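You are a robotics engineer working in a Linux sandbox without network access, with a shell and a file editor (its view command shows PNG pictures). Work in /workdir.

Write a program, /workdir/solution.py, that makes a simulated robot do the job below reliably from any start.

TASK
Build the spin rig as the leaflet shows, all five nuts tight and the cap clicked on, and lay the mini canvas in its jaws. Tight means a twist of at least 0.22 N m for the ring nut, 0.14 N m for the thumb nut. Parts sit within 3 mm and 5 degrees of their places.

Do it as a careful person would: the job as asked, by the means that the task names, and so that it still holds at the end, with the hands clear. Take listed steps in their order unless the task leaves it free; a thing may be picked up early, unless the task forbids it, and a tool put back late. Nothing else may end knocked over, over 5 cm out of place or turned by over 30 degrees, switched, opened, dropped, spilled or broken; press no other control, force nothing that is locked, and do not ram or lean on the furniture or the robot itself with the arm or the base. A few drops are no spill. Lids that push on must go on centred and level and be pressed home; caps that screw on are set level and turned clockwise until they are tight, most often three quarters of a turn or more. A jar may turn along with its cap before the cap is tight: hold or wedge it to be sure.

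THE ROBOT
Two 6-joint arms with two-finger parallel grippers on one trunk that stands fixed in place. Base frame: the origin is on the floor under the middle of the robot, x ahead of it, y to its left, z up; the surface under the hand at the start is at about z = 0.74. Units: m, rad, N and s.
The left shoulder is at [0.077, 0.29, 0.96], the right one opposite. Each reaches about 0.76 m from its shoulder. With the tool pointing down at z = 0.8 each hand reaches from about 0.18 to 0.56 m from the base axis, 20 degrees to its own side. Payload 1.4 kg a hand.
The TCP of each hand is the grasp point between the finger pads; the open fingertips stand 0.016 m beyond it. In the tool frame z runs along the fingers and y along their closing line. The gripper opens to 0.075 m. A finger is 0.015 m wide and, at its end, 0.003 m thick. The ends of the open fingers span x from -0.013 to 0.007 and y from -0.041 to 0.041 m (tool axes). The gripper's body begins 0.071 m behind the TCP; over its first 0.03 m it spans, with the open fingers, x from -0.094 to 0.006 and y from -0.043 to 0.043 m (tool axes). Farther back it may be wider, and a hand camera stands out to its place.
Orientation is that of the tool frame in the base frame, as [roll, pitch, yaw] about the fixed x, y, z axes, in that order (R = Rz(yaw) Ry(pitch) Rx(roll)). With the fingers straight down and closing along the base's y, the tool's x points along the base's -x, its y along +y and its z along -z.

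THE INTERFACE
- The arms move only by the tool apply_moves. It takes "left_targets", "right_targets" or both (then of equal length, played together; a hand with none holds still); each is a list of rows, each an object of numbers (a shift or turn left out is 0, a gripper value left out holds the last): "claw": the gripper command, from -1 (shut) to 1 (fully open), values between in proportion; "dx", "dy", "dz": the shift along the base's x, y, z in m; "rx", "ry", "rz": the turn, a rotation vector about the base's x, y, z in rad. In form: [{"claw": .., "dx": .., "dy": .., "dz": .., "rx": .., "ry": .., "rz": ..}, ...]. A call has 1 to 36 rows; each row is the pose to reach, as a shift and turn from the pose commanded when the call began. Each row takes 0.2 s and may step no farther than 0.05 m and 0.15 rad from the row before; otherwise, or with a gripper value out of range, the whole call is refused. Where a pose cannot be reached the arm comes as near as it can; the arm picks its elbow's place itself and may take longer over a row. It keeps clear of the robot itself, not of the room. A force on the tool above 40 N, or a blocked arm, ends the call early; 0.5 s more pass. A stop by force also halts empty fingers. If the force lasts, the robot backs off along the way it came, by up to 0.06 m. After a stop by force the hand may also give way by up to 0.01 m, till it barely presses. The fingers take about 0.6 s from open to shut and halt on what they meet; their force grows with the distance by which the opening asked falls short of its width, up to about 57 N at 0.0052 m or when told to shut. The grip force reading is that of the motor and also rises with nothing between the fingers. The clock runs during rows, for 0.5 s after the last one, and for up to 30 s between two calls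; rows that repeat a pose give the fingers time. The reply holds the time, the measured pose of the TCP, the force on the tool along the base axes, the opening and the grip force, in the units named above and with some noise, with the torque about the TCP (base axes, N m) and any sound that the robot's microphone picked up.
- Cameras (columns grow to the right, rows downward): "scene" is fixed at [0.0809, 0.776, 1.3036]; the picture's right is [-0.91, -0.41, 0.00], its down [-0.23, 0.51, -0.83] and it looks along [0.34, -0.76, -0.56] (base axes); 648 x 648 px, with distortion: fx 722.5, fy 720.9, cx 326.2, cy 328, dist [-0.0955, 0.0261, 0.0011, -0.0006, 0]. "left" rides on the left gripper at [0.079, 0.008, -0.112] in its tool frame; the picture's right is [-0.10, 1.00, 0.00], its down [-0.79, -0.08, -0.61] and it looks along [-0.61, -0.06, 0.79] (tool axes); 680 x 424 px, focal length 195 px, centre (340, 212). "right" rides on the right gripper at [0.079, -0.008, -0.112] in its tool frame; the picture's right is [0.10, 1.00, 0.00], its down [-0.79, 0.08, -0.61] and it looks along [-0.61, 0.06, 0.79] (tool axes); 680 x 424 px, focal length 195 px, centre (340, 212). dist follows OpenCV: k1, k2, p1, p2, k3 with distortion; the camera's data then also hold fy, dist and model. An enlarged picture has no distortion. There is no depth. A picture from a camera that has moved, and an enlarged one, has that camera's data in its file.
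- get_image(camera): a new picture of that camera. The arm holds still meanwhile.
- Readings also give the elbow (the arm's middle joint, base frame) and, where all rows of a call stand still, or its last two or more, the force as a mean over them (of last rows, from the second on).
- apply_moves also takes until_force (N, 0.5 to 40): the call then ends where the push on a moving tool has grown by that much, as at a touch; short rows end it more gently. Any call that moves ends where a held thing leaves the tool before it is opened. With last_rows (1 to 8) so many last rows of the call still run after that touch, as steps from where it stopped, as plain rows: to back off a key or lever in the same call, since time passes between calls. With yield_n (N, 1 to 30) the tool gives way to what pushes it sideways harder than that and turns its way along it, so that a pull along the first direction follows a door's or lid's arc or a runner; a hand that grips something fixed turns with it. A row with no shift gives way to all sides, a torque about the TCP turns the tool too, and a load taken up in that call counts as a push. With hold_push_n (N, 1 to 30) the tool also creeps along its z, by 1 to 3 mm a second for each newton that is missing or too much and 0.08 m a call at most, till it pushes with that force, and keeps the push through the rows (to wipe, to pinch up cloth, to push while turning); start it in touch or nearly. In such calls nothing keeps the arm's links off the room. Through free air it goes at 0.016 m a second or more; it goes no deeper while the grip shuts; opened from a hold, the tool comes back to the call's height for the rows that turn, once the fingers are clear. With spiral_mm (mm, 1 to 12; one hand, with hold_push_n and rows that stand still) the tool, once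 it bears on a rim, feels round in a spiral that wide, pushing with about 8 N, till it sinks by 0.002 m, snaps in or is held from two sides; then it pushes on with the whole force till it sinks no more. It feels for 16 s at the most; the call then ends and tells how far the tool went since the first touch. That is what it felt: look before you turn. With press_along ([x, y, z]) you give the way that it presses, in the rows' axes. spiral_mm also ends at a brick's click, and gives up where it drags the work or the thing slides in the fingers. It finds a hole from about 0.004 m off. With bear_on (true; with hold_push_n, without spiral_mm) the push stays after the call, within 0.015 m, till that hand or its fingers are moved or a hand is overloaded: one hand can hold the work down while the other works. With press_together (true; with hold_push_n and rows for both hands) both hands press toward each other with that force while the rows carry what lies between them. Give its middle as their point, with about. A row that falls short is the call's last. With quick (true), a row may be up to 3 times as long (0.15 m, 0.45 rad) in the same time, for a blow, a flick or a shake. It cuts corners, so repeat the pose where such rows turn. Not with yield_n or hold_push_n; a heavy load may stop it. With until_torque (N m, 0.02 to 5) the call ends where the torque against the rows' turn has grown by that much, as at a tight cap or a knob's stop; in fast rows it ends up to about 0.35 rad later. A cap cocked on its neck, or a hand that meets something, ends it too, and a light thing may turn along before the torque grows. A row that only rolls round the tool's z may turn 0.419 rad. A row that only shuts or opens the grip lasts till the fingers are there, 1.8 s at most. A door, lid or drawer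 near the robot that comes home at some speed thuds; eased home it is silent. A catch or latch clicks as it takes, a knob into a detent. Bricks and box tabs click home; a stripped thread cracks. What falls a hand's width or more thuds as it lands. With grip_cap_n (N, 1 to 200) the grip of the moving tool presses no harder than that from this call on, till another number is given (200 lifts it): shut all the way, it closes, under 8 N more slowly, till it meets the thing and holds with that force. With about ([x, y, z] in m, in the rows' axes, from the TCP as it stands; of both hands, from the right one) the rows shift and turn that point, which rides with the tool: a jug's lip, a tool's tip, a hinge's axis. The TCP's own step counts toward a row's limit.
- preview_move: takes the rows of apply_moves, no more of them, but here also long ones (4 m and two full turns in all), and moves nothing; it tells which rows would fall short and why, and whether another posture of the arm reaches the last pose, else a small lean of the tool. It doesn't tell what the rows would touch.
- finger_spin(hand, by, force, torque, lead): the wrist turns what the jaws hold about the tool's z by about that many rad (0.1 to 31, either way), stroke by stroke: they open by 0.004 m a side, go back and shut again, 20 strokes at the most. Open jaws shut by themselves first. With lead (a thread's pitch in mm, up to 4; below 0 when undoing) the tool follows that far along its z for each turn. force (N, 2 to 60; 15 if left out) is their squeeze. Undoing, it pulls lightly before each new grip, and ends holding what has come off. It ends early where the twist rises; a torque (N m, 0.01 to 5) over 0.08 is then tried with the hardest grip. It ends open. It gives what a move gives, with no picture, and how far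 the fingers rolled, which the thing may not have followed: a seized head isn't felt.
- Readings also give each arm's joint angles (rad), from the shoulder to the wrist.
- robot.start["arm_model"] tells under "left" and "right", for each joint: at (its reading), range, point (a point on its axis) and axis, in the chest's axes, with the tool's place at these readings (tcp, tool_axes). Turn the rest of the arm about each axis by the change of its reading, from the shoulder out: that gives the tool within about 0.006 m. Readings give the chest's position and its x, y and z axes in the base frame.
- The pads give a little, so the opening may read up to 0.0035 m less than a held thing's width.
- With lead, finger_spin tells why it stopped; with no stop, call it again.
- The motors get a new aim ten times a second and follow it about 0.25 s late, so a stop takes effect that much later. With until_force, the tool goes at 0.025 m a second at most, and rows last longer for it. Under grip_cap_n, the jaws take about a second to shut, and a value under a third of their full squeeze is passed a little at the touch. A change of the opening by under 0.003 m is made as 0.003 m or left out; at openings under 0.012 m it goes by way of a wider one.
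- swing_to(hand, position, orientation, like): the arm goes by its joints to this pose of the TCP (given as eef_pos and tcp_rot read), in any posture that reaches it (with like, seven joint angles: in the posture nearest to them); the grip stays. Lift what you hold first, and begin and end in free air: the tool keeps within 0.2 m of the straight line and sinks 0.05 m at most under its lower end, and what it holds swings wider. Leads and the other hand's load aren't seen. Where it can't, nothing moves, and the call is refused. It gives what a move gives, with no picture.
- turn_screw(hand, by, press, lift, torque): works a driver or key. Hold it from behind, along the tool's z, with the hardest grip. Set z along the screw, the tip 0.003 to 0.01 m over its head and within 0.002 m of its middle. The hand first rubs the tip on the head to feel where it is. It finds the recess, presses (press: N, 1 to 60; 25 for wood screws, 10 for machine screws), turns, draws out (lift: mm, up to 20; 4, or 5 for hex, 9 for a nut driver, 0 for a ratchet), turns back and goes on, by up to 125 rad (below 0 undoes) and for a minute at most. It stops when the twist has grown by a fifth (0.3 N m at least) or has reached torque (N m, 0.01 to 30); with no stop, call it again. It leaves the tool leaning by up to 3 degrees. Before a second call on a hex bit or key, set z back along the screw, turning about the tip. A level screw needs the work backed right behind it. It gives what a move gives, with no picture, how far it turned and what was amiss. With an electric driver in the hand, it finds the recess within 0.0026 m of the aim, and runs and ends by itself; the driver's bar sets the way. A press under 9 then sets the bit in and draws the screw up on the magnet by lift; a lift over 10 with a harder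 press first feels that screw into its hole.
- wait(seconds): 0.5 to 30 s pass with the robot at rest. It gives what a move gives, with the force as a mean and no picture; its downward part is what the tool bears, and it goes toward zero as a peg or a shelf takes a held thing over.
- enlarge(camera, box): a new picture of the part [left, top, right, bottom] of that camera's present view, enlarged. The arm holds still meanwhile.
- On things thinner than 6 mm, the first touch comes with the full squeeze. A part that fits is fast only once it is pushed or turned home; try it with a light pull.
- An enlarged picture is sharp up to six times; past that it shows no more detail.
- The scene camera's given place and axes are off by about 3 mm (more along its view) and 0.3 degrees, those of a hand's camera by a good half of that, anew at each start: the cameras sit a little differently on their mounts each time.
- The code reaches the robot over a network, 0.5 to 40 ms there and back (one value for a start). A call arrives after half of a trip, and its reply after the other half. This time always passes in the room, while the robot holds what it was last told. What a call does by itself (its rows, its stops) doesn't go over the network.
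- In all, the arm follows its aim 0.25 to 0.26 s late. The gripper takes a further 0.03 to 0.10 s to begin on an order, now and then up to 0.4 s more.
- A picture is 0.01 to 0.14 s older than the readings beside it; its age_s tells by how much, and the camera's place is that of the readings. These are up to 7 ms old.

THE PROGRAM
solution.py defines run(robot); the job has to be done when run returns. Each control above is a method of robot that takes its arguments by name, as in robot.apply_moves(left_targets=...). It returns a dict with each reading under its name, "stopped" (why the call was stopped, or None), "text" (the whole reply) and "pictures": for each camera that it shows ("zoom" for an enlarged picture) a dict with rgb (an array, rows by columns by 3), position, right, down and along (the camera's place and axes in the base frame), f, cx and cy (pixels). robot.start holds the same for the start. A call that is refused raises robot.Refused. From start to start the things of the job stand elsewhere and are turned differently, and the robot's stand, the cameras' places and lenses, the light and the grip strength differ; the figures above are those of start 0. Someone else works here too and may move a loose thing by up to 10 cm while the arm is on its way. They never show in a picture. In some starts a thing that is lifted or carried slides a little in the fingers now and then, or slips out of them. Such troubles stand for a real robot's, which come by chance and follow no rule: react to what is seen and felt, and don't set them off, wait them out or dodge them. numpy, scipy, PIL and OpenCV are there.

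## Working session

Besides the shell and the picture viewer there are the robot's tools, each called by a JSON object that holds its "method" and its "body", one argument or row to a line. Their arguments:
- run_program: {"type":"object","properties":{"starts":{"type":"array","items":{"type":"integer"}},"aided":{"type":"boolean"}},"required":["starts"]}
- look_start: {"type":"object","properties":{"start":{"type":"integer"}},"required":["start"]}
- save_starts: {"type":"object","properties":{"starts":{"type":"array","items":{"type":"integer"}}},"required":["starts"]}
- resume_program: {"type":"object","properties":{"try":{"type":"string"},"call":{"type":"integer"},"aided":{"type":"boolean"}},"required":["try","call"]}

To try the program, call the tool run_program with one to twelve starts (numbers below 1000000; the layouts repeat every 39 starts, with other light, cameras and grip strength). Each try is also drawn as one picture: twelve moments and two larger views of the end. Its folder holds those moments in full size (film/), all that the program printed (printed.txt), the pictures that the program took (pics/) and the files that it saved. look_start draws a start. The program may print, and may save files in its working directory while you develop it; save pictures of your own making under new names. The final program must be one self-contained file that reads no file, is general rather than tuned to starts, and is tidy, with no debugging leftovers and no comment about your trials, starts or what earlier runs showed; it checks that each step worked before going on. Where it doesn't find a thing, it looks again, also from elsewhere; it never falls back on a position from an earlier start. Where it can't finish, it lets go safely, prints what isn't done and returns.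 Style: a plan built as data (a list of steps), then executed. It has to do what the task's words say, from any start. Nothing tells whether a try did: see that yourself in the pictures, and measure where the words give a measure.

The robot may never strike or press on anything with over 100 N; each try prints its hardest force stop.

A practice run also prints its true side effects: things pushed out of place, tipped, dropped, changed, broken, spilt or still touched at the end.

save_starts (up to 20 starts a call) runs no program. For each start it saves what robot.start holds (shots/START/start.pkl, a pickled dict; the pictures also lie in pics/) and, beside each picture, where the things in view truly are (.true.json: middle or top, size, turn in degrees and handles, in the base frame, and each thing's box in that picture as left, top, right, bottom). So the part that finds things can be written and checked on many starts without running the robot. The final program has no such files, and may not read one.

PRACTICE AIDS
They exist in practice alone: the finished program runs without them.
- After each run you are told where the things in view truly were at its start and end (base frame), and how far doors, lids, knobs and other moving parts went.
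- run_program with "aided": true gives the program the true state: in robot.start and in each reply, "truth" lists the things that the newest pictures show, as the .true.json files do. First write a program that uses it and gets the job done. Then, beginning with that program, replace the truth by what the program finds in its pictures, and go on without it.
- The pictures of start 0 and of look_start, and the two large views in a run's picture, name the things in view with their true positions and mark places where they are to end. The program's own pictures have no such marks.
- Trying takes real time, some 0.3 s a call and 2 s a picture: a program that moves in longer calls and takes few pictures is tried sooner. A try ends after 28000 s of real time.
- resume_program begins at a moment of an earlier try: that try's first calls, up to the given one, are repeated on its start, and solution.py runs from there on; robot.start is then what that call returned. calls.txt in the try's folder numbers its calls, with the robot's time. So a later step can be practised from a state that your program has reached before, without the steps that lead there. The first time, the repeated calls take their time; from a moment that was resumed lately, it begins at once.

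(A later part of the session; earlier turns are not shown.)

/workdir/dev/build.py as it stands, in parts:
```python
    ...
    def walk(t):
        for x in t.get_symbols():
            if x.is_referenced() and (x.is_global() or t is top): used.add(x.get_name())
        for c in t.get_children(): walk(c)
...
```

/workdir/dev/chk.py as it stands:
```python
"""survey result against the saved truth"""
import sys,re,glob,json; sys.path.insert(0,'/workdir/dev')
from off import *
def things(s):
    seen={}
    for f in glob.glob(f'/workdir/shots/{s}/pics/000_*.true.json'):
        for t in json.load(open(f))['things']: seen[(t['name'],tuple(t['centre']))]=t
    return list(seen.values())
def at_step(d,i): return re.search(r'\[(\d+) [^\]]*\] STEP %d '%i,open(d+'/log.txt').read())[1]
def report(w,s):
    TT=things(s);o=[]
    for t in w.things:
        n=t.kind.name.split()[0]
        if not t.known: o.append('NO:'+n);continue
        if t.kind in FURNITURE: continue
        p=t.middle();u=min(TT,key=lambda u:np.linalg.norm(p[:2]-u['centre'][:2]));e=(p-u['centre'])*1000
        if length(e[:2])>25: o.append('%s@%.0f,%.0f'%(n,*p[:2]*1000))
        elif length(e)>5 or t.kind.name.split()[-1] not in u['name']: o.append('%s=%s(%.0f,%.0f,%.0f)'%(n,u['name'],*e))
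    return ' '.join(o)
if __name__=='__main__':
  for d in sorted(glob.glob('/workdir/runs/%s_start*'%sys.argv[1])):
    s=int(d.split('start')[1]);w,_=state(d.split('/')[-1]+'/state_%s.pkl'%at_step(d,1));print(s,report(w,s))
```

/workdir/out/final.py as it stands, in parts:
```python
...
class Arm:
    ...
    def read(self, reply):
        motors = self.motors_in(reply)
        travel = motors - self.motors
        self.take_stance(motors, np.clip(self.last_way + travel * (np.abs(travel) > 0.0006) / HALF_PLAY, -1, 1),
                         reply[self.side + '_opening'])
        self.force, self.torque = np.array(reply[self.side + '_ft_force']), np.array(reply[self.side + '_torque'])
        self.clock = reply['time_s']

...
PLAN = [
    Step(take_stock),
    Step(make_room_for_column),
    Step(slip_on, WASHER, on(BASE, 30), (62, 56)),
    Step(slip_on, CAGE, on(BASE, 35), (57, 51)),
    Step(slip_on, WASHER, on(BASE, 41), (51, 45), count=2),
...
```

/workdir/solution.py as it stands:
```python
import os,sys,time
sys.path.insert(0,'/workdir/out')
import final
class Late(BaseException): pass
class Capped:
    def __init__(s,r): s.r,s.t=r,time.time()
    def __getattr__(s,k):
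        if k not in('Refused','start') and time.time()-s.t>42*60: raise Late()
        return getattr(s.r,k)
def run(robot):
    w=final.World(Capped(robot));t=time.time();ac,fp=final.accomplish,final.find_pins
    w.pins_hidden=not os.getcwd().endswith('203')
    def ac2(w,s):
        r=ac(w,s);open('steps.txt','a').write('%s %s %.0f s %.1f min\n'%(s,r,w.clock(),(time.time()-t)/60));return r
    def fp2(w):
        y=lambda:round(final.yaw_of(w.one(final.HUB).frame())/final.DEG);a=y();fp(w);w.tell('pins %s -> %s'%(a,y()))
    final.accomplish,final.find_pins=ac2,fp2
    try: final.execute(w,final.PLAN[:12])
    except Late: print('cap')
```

{"method": "run_program", "body": {
  "starts": [198,203,220],
  "aided": false
}}

```text
start 198: the program ran to its end; ended at 597 s after 428 calls; force stops 0; side effects: none; picture: runs/067_start198/film.png
truly, at the start (base frame, m): round rig base middle [0.354, 0.129, 0.786], turned 96.0 degrees; bearing washer middle [0.271, -0.084, 0.754], turned 102.0 degrees; bearing washer middle [0.293, -0.188, 0.754], turned 102.0 degrees; ball cage middle [0.269, -0.133, 0.754], turned 106.0 degrees; splash sleeve middle [0.514, 0.035, 0.757], turned 30.0 degrees; bronze bush middle [0.451, -0.044, 0.759], turned 99.0 degrees; rig hub middle [0.511, -0.216, 0.76], turned 16.0 degrees; lower cross bar middle [0.29, 0.318, 0.753], turned 11.0 degrees; upper cross bar middle [0.271, 0.378, 0.753], turned 12.0 degrees; wide clamp washer middle [0.304, -0.24, 0.754], turned 102.0 degrees; canvas jaw middle [0.529, -0.034, 0.76], turned 34.0 degrees; canvas jaw middle [0.373, -0.074, 0.76], turned -14.0 degrees; canvas jaw middle [0.489, 0.168, 0.76], turned 157.0 degrees; canvas jaw middle [0.527, -0.101, 0.76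], turned 12.0 degrees; mini canvas middle [0.387, 0.502, 0.795], turned -63.0 degrees; ring nut middle [0.417, -0.223, 0.746], turned -129.0 degrees
truly, at the end (base frame, m): round rig base middle [0.354, 0.129, 0.786], turned 96.0 degrees; splash sleeve middle [0.355, 0.129, 0.768], turned 30.0 degrees; bronze bush middle [0.354, 0.129, 0.805], turned 111.0 degrees; rig hub middle [0.355, 0.129, 0.805], turned 51.0 degrees; lower cross bar middle [0.356, 0.129, 0.807], turned 51.0 degrees; upper cross bar middle [0.356, 0.129, 0.807], turned -39.0 degrees; wide clamp washer middle [0.354, 0.129, 0.806], turned 106.0 degrees; canvas jaw middle [0.529, -0.034, 0.76], turned 34.0 degrees; canvas jaw middle [0.373, -0.074, 0.76], turned -14.0 degrees; canvas jaw middle [0.489, 0.168, 0.76], turned 157.0 degrees; canvas jaw middle [0.527, -0.101, 0.76], turned 12.0 degrees; mini canvas middle [0.387, 0.502, 0.795], turned -63.0 degrees; ring nut middle [0.417, -0.223, 0.746], turned -129.0 degrees; spindle cap middle [0.457, -0.094, 0.745], turned -136.0 degrees; thumb nut middle [0.475, 0.247, 0.745], turned 70.0 degrees; thumb nut middle [0.239, -0.004, 0.745], turned 90.0 degrees
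452 s: pins 53 -> 53
The spin rig is built and the canvas lies in its jaws.

start 203: the program ran to its end; ended at 533 s after 377 calls; force stops 0; side effects: none; picture: runs/067_start203/film.png
truly, at the start (base frame, m): round rig base middle [0.413, 0.105, 0.786], turned 95.0 degrees; bearing washer middle [0.309, -0.11, 0.754], turned 109.0 degrees; bearing washer middle [0.329, -0.209, 0.754], turned 100.0 degrees; ball cage middle [0.319, -0.159, 0.755], turned 96.0 degrees; splash sleeve middle [0.504, -0.241, 0.757], turned -124.0 degrees; bronze bush middle [0.428, -0.193, 0.759], turned -14.0 degrees; rig hub middle [0.538, -0.049, 0.76], turned 113.0 degrees; lower cross bar middle [0.331, 0.297, 0.753], turned 12.0 degrees; upper cross bar middle [0.402, 0.365, 0.753], turned 9.0 degrees; wide clamp washer middle [0.337, -0.264, 0.754], turned 98.0 degrees; canvas jaw middle [0.296, 0.045, 0.76], turned -100.0 degrees; canvas jaw middle [0.531, -0.135, 0.76], turned 63.0 degrees; canvas jaw middle [0.617, -0.203, 0.76], turned -123.0 degrees; canvas jaw middle [0.448, -0.084, 0.76], turned -32.0 degrees; mini canvas middle [0.607, 0.452, 0.795], turned -101.0 degrees; ring nut middle [0.546, 0.178, 0.746], turned -53.0 degrees
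truly, at the end (base frame, m): round rig base middle [0.413, 0.105, 0.786], turned 95.0 degrees; splash sleeve middle [0.412, 0.105, 0.768], turned -79.0 degrees; bronze bush middle [0.413, 0.105, 0.805], turned 14.0 degrees; rig hub middle [0.413, 0.105, 0.805], turned 150.0 degrees; lower cross bar middle [0.412, 0.105, 0.807], turned -30.0 degrees; upper cross bar middle [0.412, 0.105, 0.807], turned 60.0 degrees; wide clamp washer middle [0.413, 0.105, 0.806], turned 95.0 degrees; canvas jaw middle [0.296, 0.045, 0.76], turned -100.0 degrees; canvas jaw middle [0.531, -0.135, 0.76], turned 63.0 degrees; canvas jaw middle [0.617, -0.203, 0.76], turned -123.0 degrees; canvas jaw middle [0.448, -0.084, 0.76], turned -32.0 degrees; mini canvas middle [0.605, 0.455, 0.795], turned -96.0 degrees; ring nut middle [0.546, 0.178, 0.746], turned -53.0 degrees; spindle cap middle [0.542, 0.078, 0.745], turned -122.0 degrees; thumb nut middle [0.331, 0.233, 0.745], turned 161.0 degrees; thumb nut middle [0.379, 0.475, 0.745], turned -20.0 degrees
The spin rig is built and the canvas lies in its jaws.

start 220: the program ran to its end; ended at 670 s after 464 calls; force stops 0; side effects: none; picture: runs/067_start220/film.png
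truly, at the start (base frame, m): round rig base middle [0.277, -0.098, 0.786], turned 11.0 degrees; bearing washer middle [0.25, -0.225, 0.754], turned 99.0 degrees; bearing washer middle [0.268, -0.329, 0.754], turned 100.0 degrees; ball cage middle [0.271, -0.278, 0.755], turned 104.0 degrees; splash sleeve middle [0.437, -0.097, 0.757], turned 89.0 degrees; bronze bush middle [0.356, 0.026, 0.759], turned 43.0 degrees; rig hub middle [0.612, -0.317, 0.76], turned -128.0 degrees; lower cross bar middle [0.279, 0.174, 0.753], turned 10.0 degrees; upper cross bar middle [0.286, 0.23, 0.753], turned 10.0 degrees; wide clamp washer middle [0.276, -0.381, 0.754], turned 100.0 degrees; canvas jaw middle [0.393, -0.238, 0.76], turned 74.0 degrees; canvas jaw middle [0.466, 0.009, 0.76], turned 88.0 degrees; canvas jaw middle [0.513, -0.159, 0.76], turned 110.0 degrees; canvas jaw middle [0.348, -0.342, 0.76], turned 86.0 degrees; mini canvas middle [0.501, 0.308, 0.795], turned -57.0 degrees; ring nut middle [0.458, -0.362, 0.746], turned -178.0 degrees
truly, at the end (base frame, m): round rig base middle [0.3, -0.093, 0.786], turned 5.0 degrees; splash sleeve middle [0.3, -0.093, 0.768], turned 103.0 degrees; bronze bush middle [0.301, -0.093, 0.805], turned 49.0 degrees; rig hub middle [0.301, -0.092, 0.805], turned -59.0 degrees; lower cross bar middle [0.301, -0.092, 0.807], turned -58.0 degrees; upper cross bar middle [0.301, -0.092, 0.807], turned 32.0 degrees; wide clamp washer middle [0.301, -0.092, 0.806], turned 134.0 degrees; canvas jaw middle [0.393, -0.238, 0.76], turned 74.0 degrees; canvas jaw middle [0.466, 0.009, 0.76], turned 88.0 degrees; canvas jaw middle [0.513, -0.159, 0.76], turned 110.0 degrees; canvas jaw middle [0.348, -0.342, 0.76], turned 86.0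 degrees; mini canvas middle [0.501, 0.308, 0.795], turned -57.0 degrees; ring nut middle [0.458, -0.362, 0.746], turned -178.0 degrees; spindle cap middle [0.438, 0.078, 0.745], turned -84.0 degrees; thumb nut middle [0.329, 0.106, 0.745], turned 167.0 degrees; thumb nut middle [0.413, 0.137, 0.745], turned 84.0 degrees
440 s: pins 105 -> 105
607 s: slip on (wide washer): the wide washer has turned in the fingers
610 s: slip on (wide washer): the wide washer cannot be fitted as it is held
The spin rig is built and the canvas lies in its jaws.
```

```bash
cd /workdir; python dev/build.py /workdir/solution.py; cmp solution.py out/final.py && echo same; python - <<'E'
import ast,re,tokenize,io
s=open('/workdir/solution.py').read();t=ast.parse(s)
texts=[ast.get_docstring(n) or '' for n in ast.walk(t) if isinstance(n,(ast.FunctionDef,ast.ClassDef,ast.Module))]+[k.string for k in tokenize.generate_tokens(io.StringIO(s).readline) if k.type==tokenize.COMMENT]
print([x for x in texts if re.search(r'\b(trial|start \d|starts|layout|debug|todo|earlier|truth|test)\b',x,re.I)])
print([l.strip()[:90] for l in s.splitlines() if re.search(r'print\(|open\(|^import|^from|truth|workdir',l)])
E
ls runs/065_start195/film | tr '\n' ' '; python - <<'E'
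import cv2,numpy as np,glob,os
ims=[]
for s in (195,196,197,199,200,201,210,214,216):
    f=sorted(glob.glob('/workdir/runs/065_start%d/pics/*.png'%s),key=lambda f:int(os.path.basename(f).split('_')[0]))[-1]
    im=cv2.resize(cv2.imread(f),(480,300),interpolation=cv2.INTER_AREA);cv2.putText(im,str(s),(5,25),0,.8,(0,255,0),2);ims.append(im)
cv2.imwrite('/workdir/out/a.png',np.vstack([np.hstack(ims[i:i+3]) for i in (0,3,6)]))
E
timeout 500 python dev/dry.py 12 8 5 0 2>&1 | cut -c1-200
```

```text
unused {'STUD_SEATS', 'finger_shape', 'righting_grasps', 'JAW_SEATS'} [] 3012 lines
same
['Starts afresh from this pose in the room, riding on parent.']
['import itertools', 'from collections import namedtuple', 'from contextlib import contextmanager, suppress', 'from functools import cached_property, lru_cache', 'import cv2', 'import numpy as np', 'from scipy.linalg import block_diag', 'from scipy.optimize import linear_sum_assignment', 'from scipy.spatial import ConvexHull', 'from scipy.spatial.transform import Rotation', "print('%.0f s: %s' % (self.clock(), news))", "print('Not done: ' + '; '.join(map(str, left)) if left else 'The spin rig is built and the"]
00_0s.png 01_80s.png 02_128s.png 03_185s.png 04_287s.png 05_448s.png 06_685s.png 07_891s.png 08_1102s.png 09_1287s.png 10_1588s.png 11_1947s.png 12 OK 1389s pics 355 cpu 87 t12 t21 t22 |  | 22 hit -5 let_go {'ok', 'fing-canvas'}
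8 OK 1346s pics 345 cpu 83 t17 t20 |  | 22 hit -8 let_go {'ok', 'fing-canvas'}
5 OK 1359s pics 349 cpu 63 t17 t20 t22 |  | 
0 OK 1440s pics 368 cpu 113 s8 t12 t17 t21 | 3 the ball cage cannot be brought to its seat; 4 the bearing washer cannot be brought to its seat | 22 hit -5 let_go {'ok', 'fing-canvas'}
```

View /workdir/out/a.png

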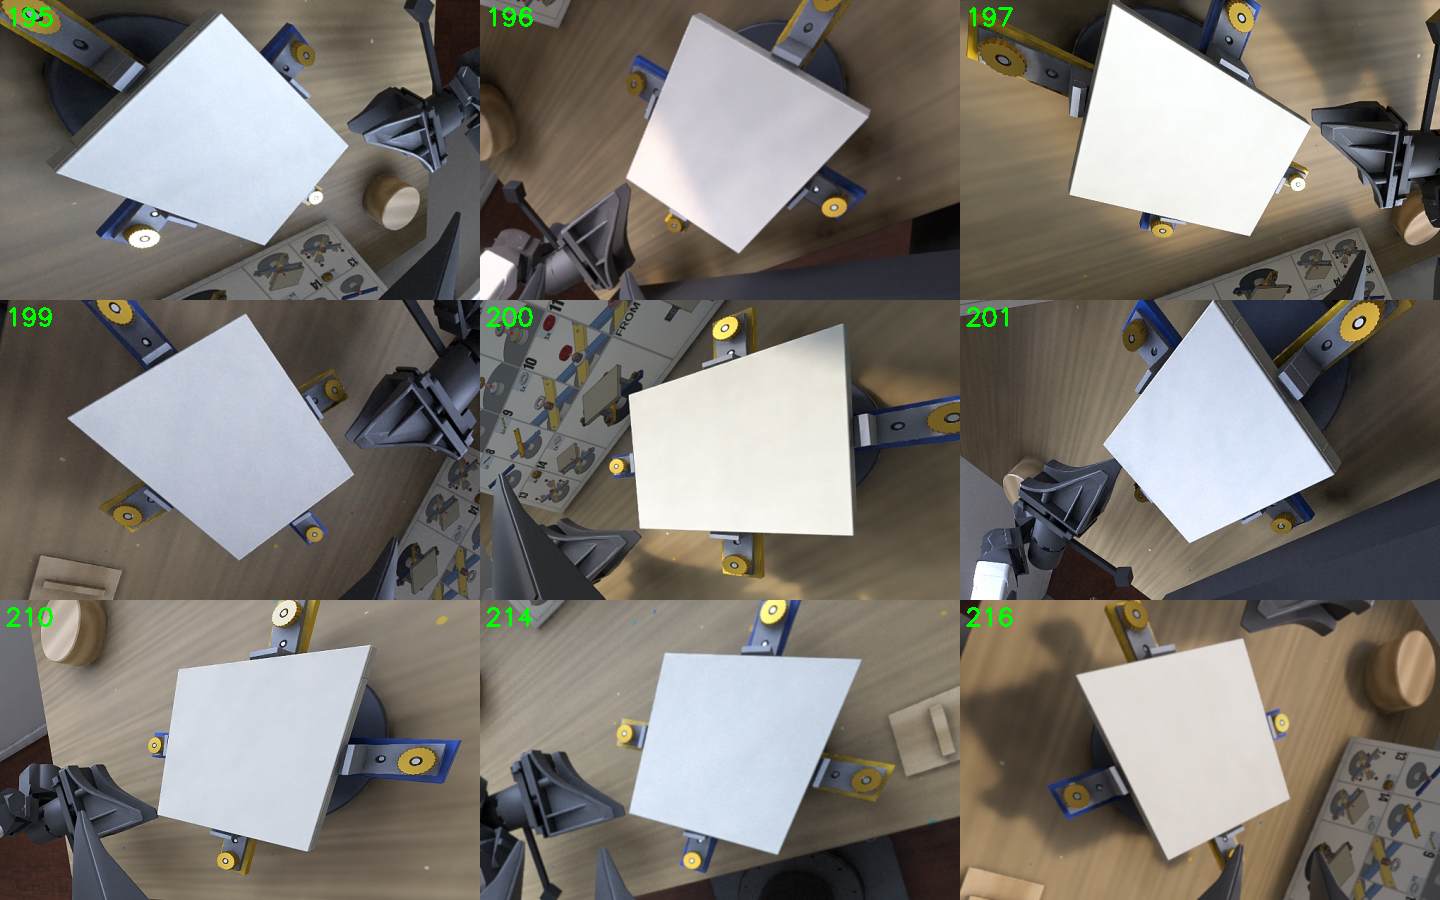

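```bash
cd /tmp; cmp /workdir/solution.py /workdir/out/final.py && echo "final in place"; mkdir -p /tmp/iso && cp /workdir/solution.py /tmp/iso/ && cd /tmp/iso && python -c "
import solution;print(len(solution.PLAN),'steps;',solution.PLAN[-1],callable(solution.run))"; tail -4 /workdir/solution.py
```

```text
final in place
23 steps; lay in (canvas) True


def run(robot):
    execute(World(robot), PLAN)
```

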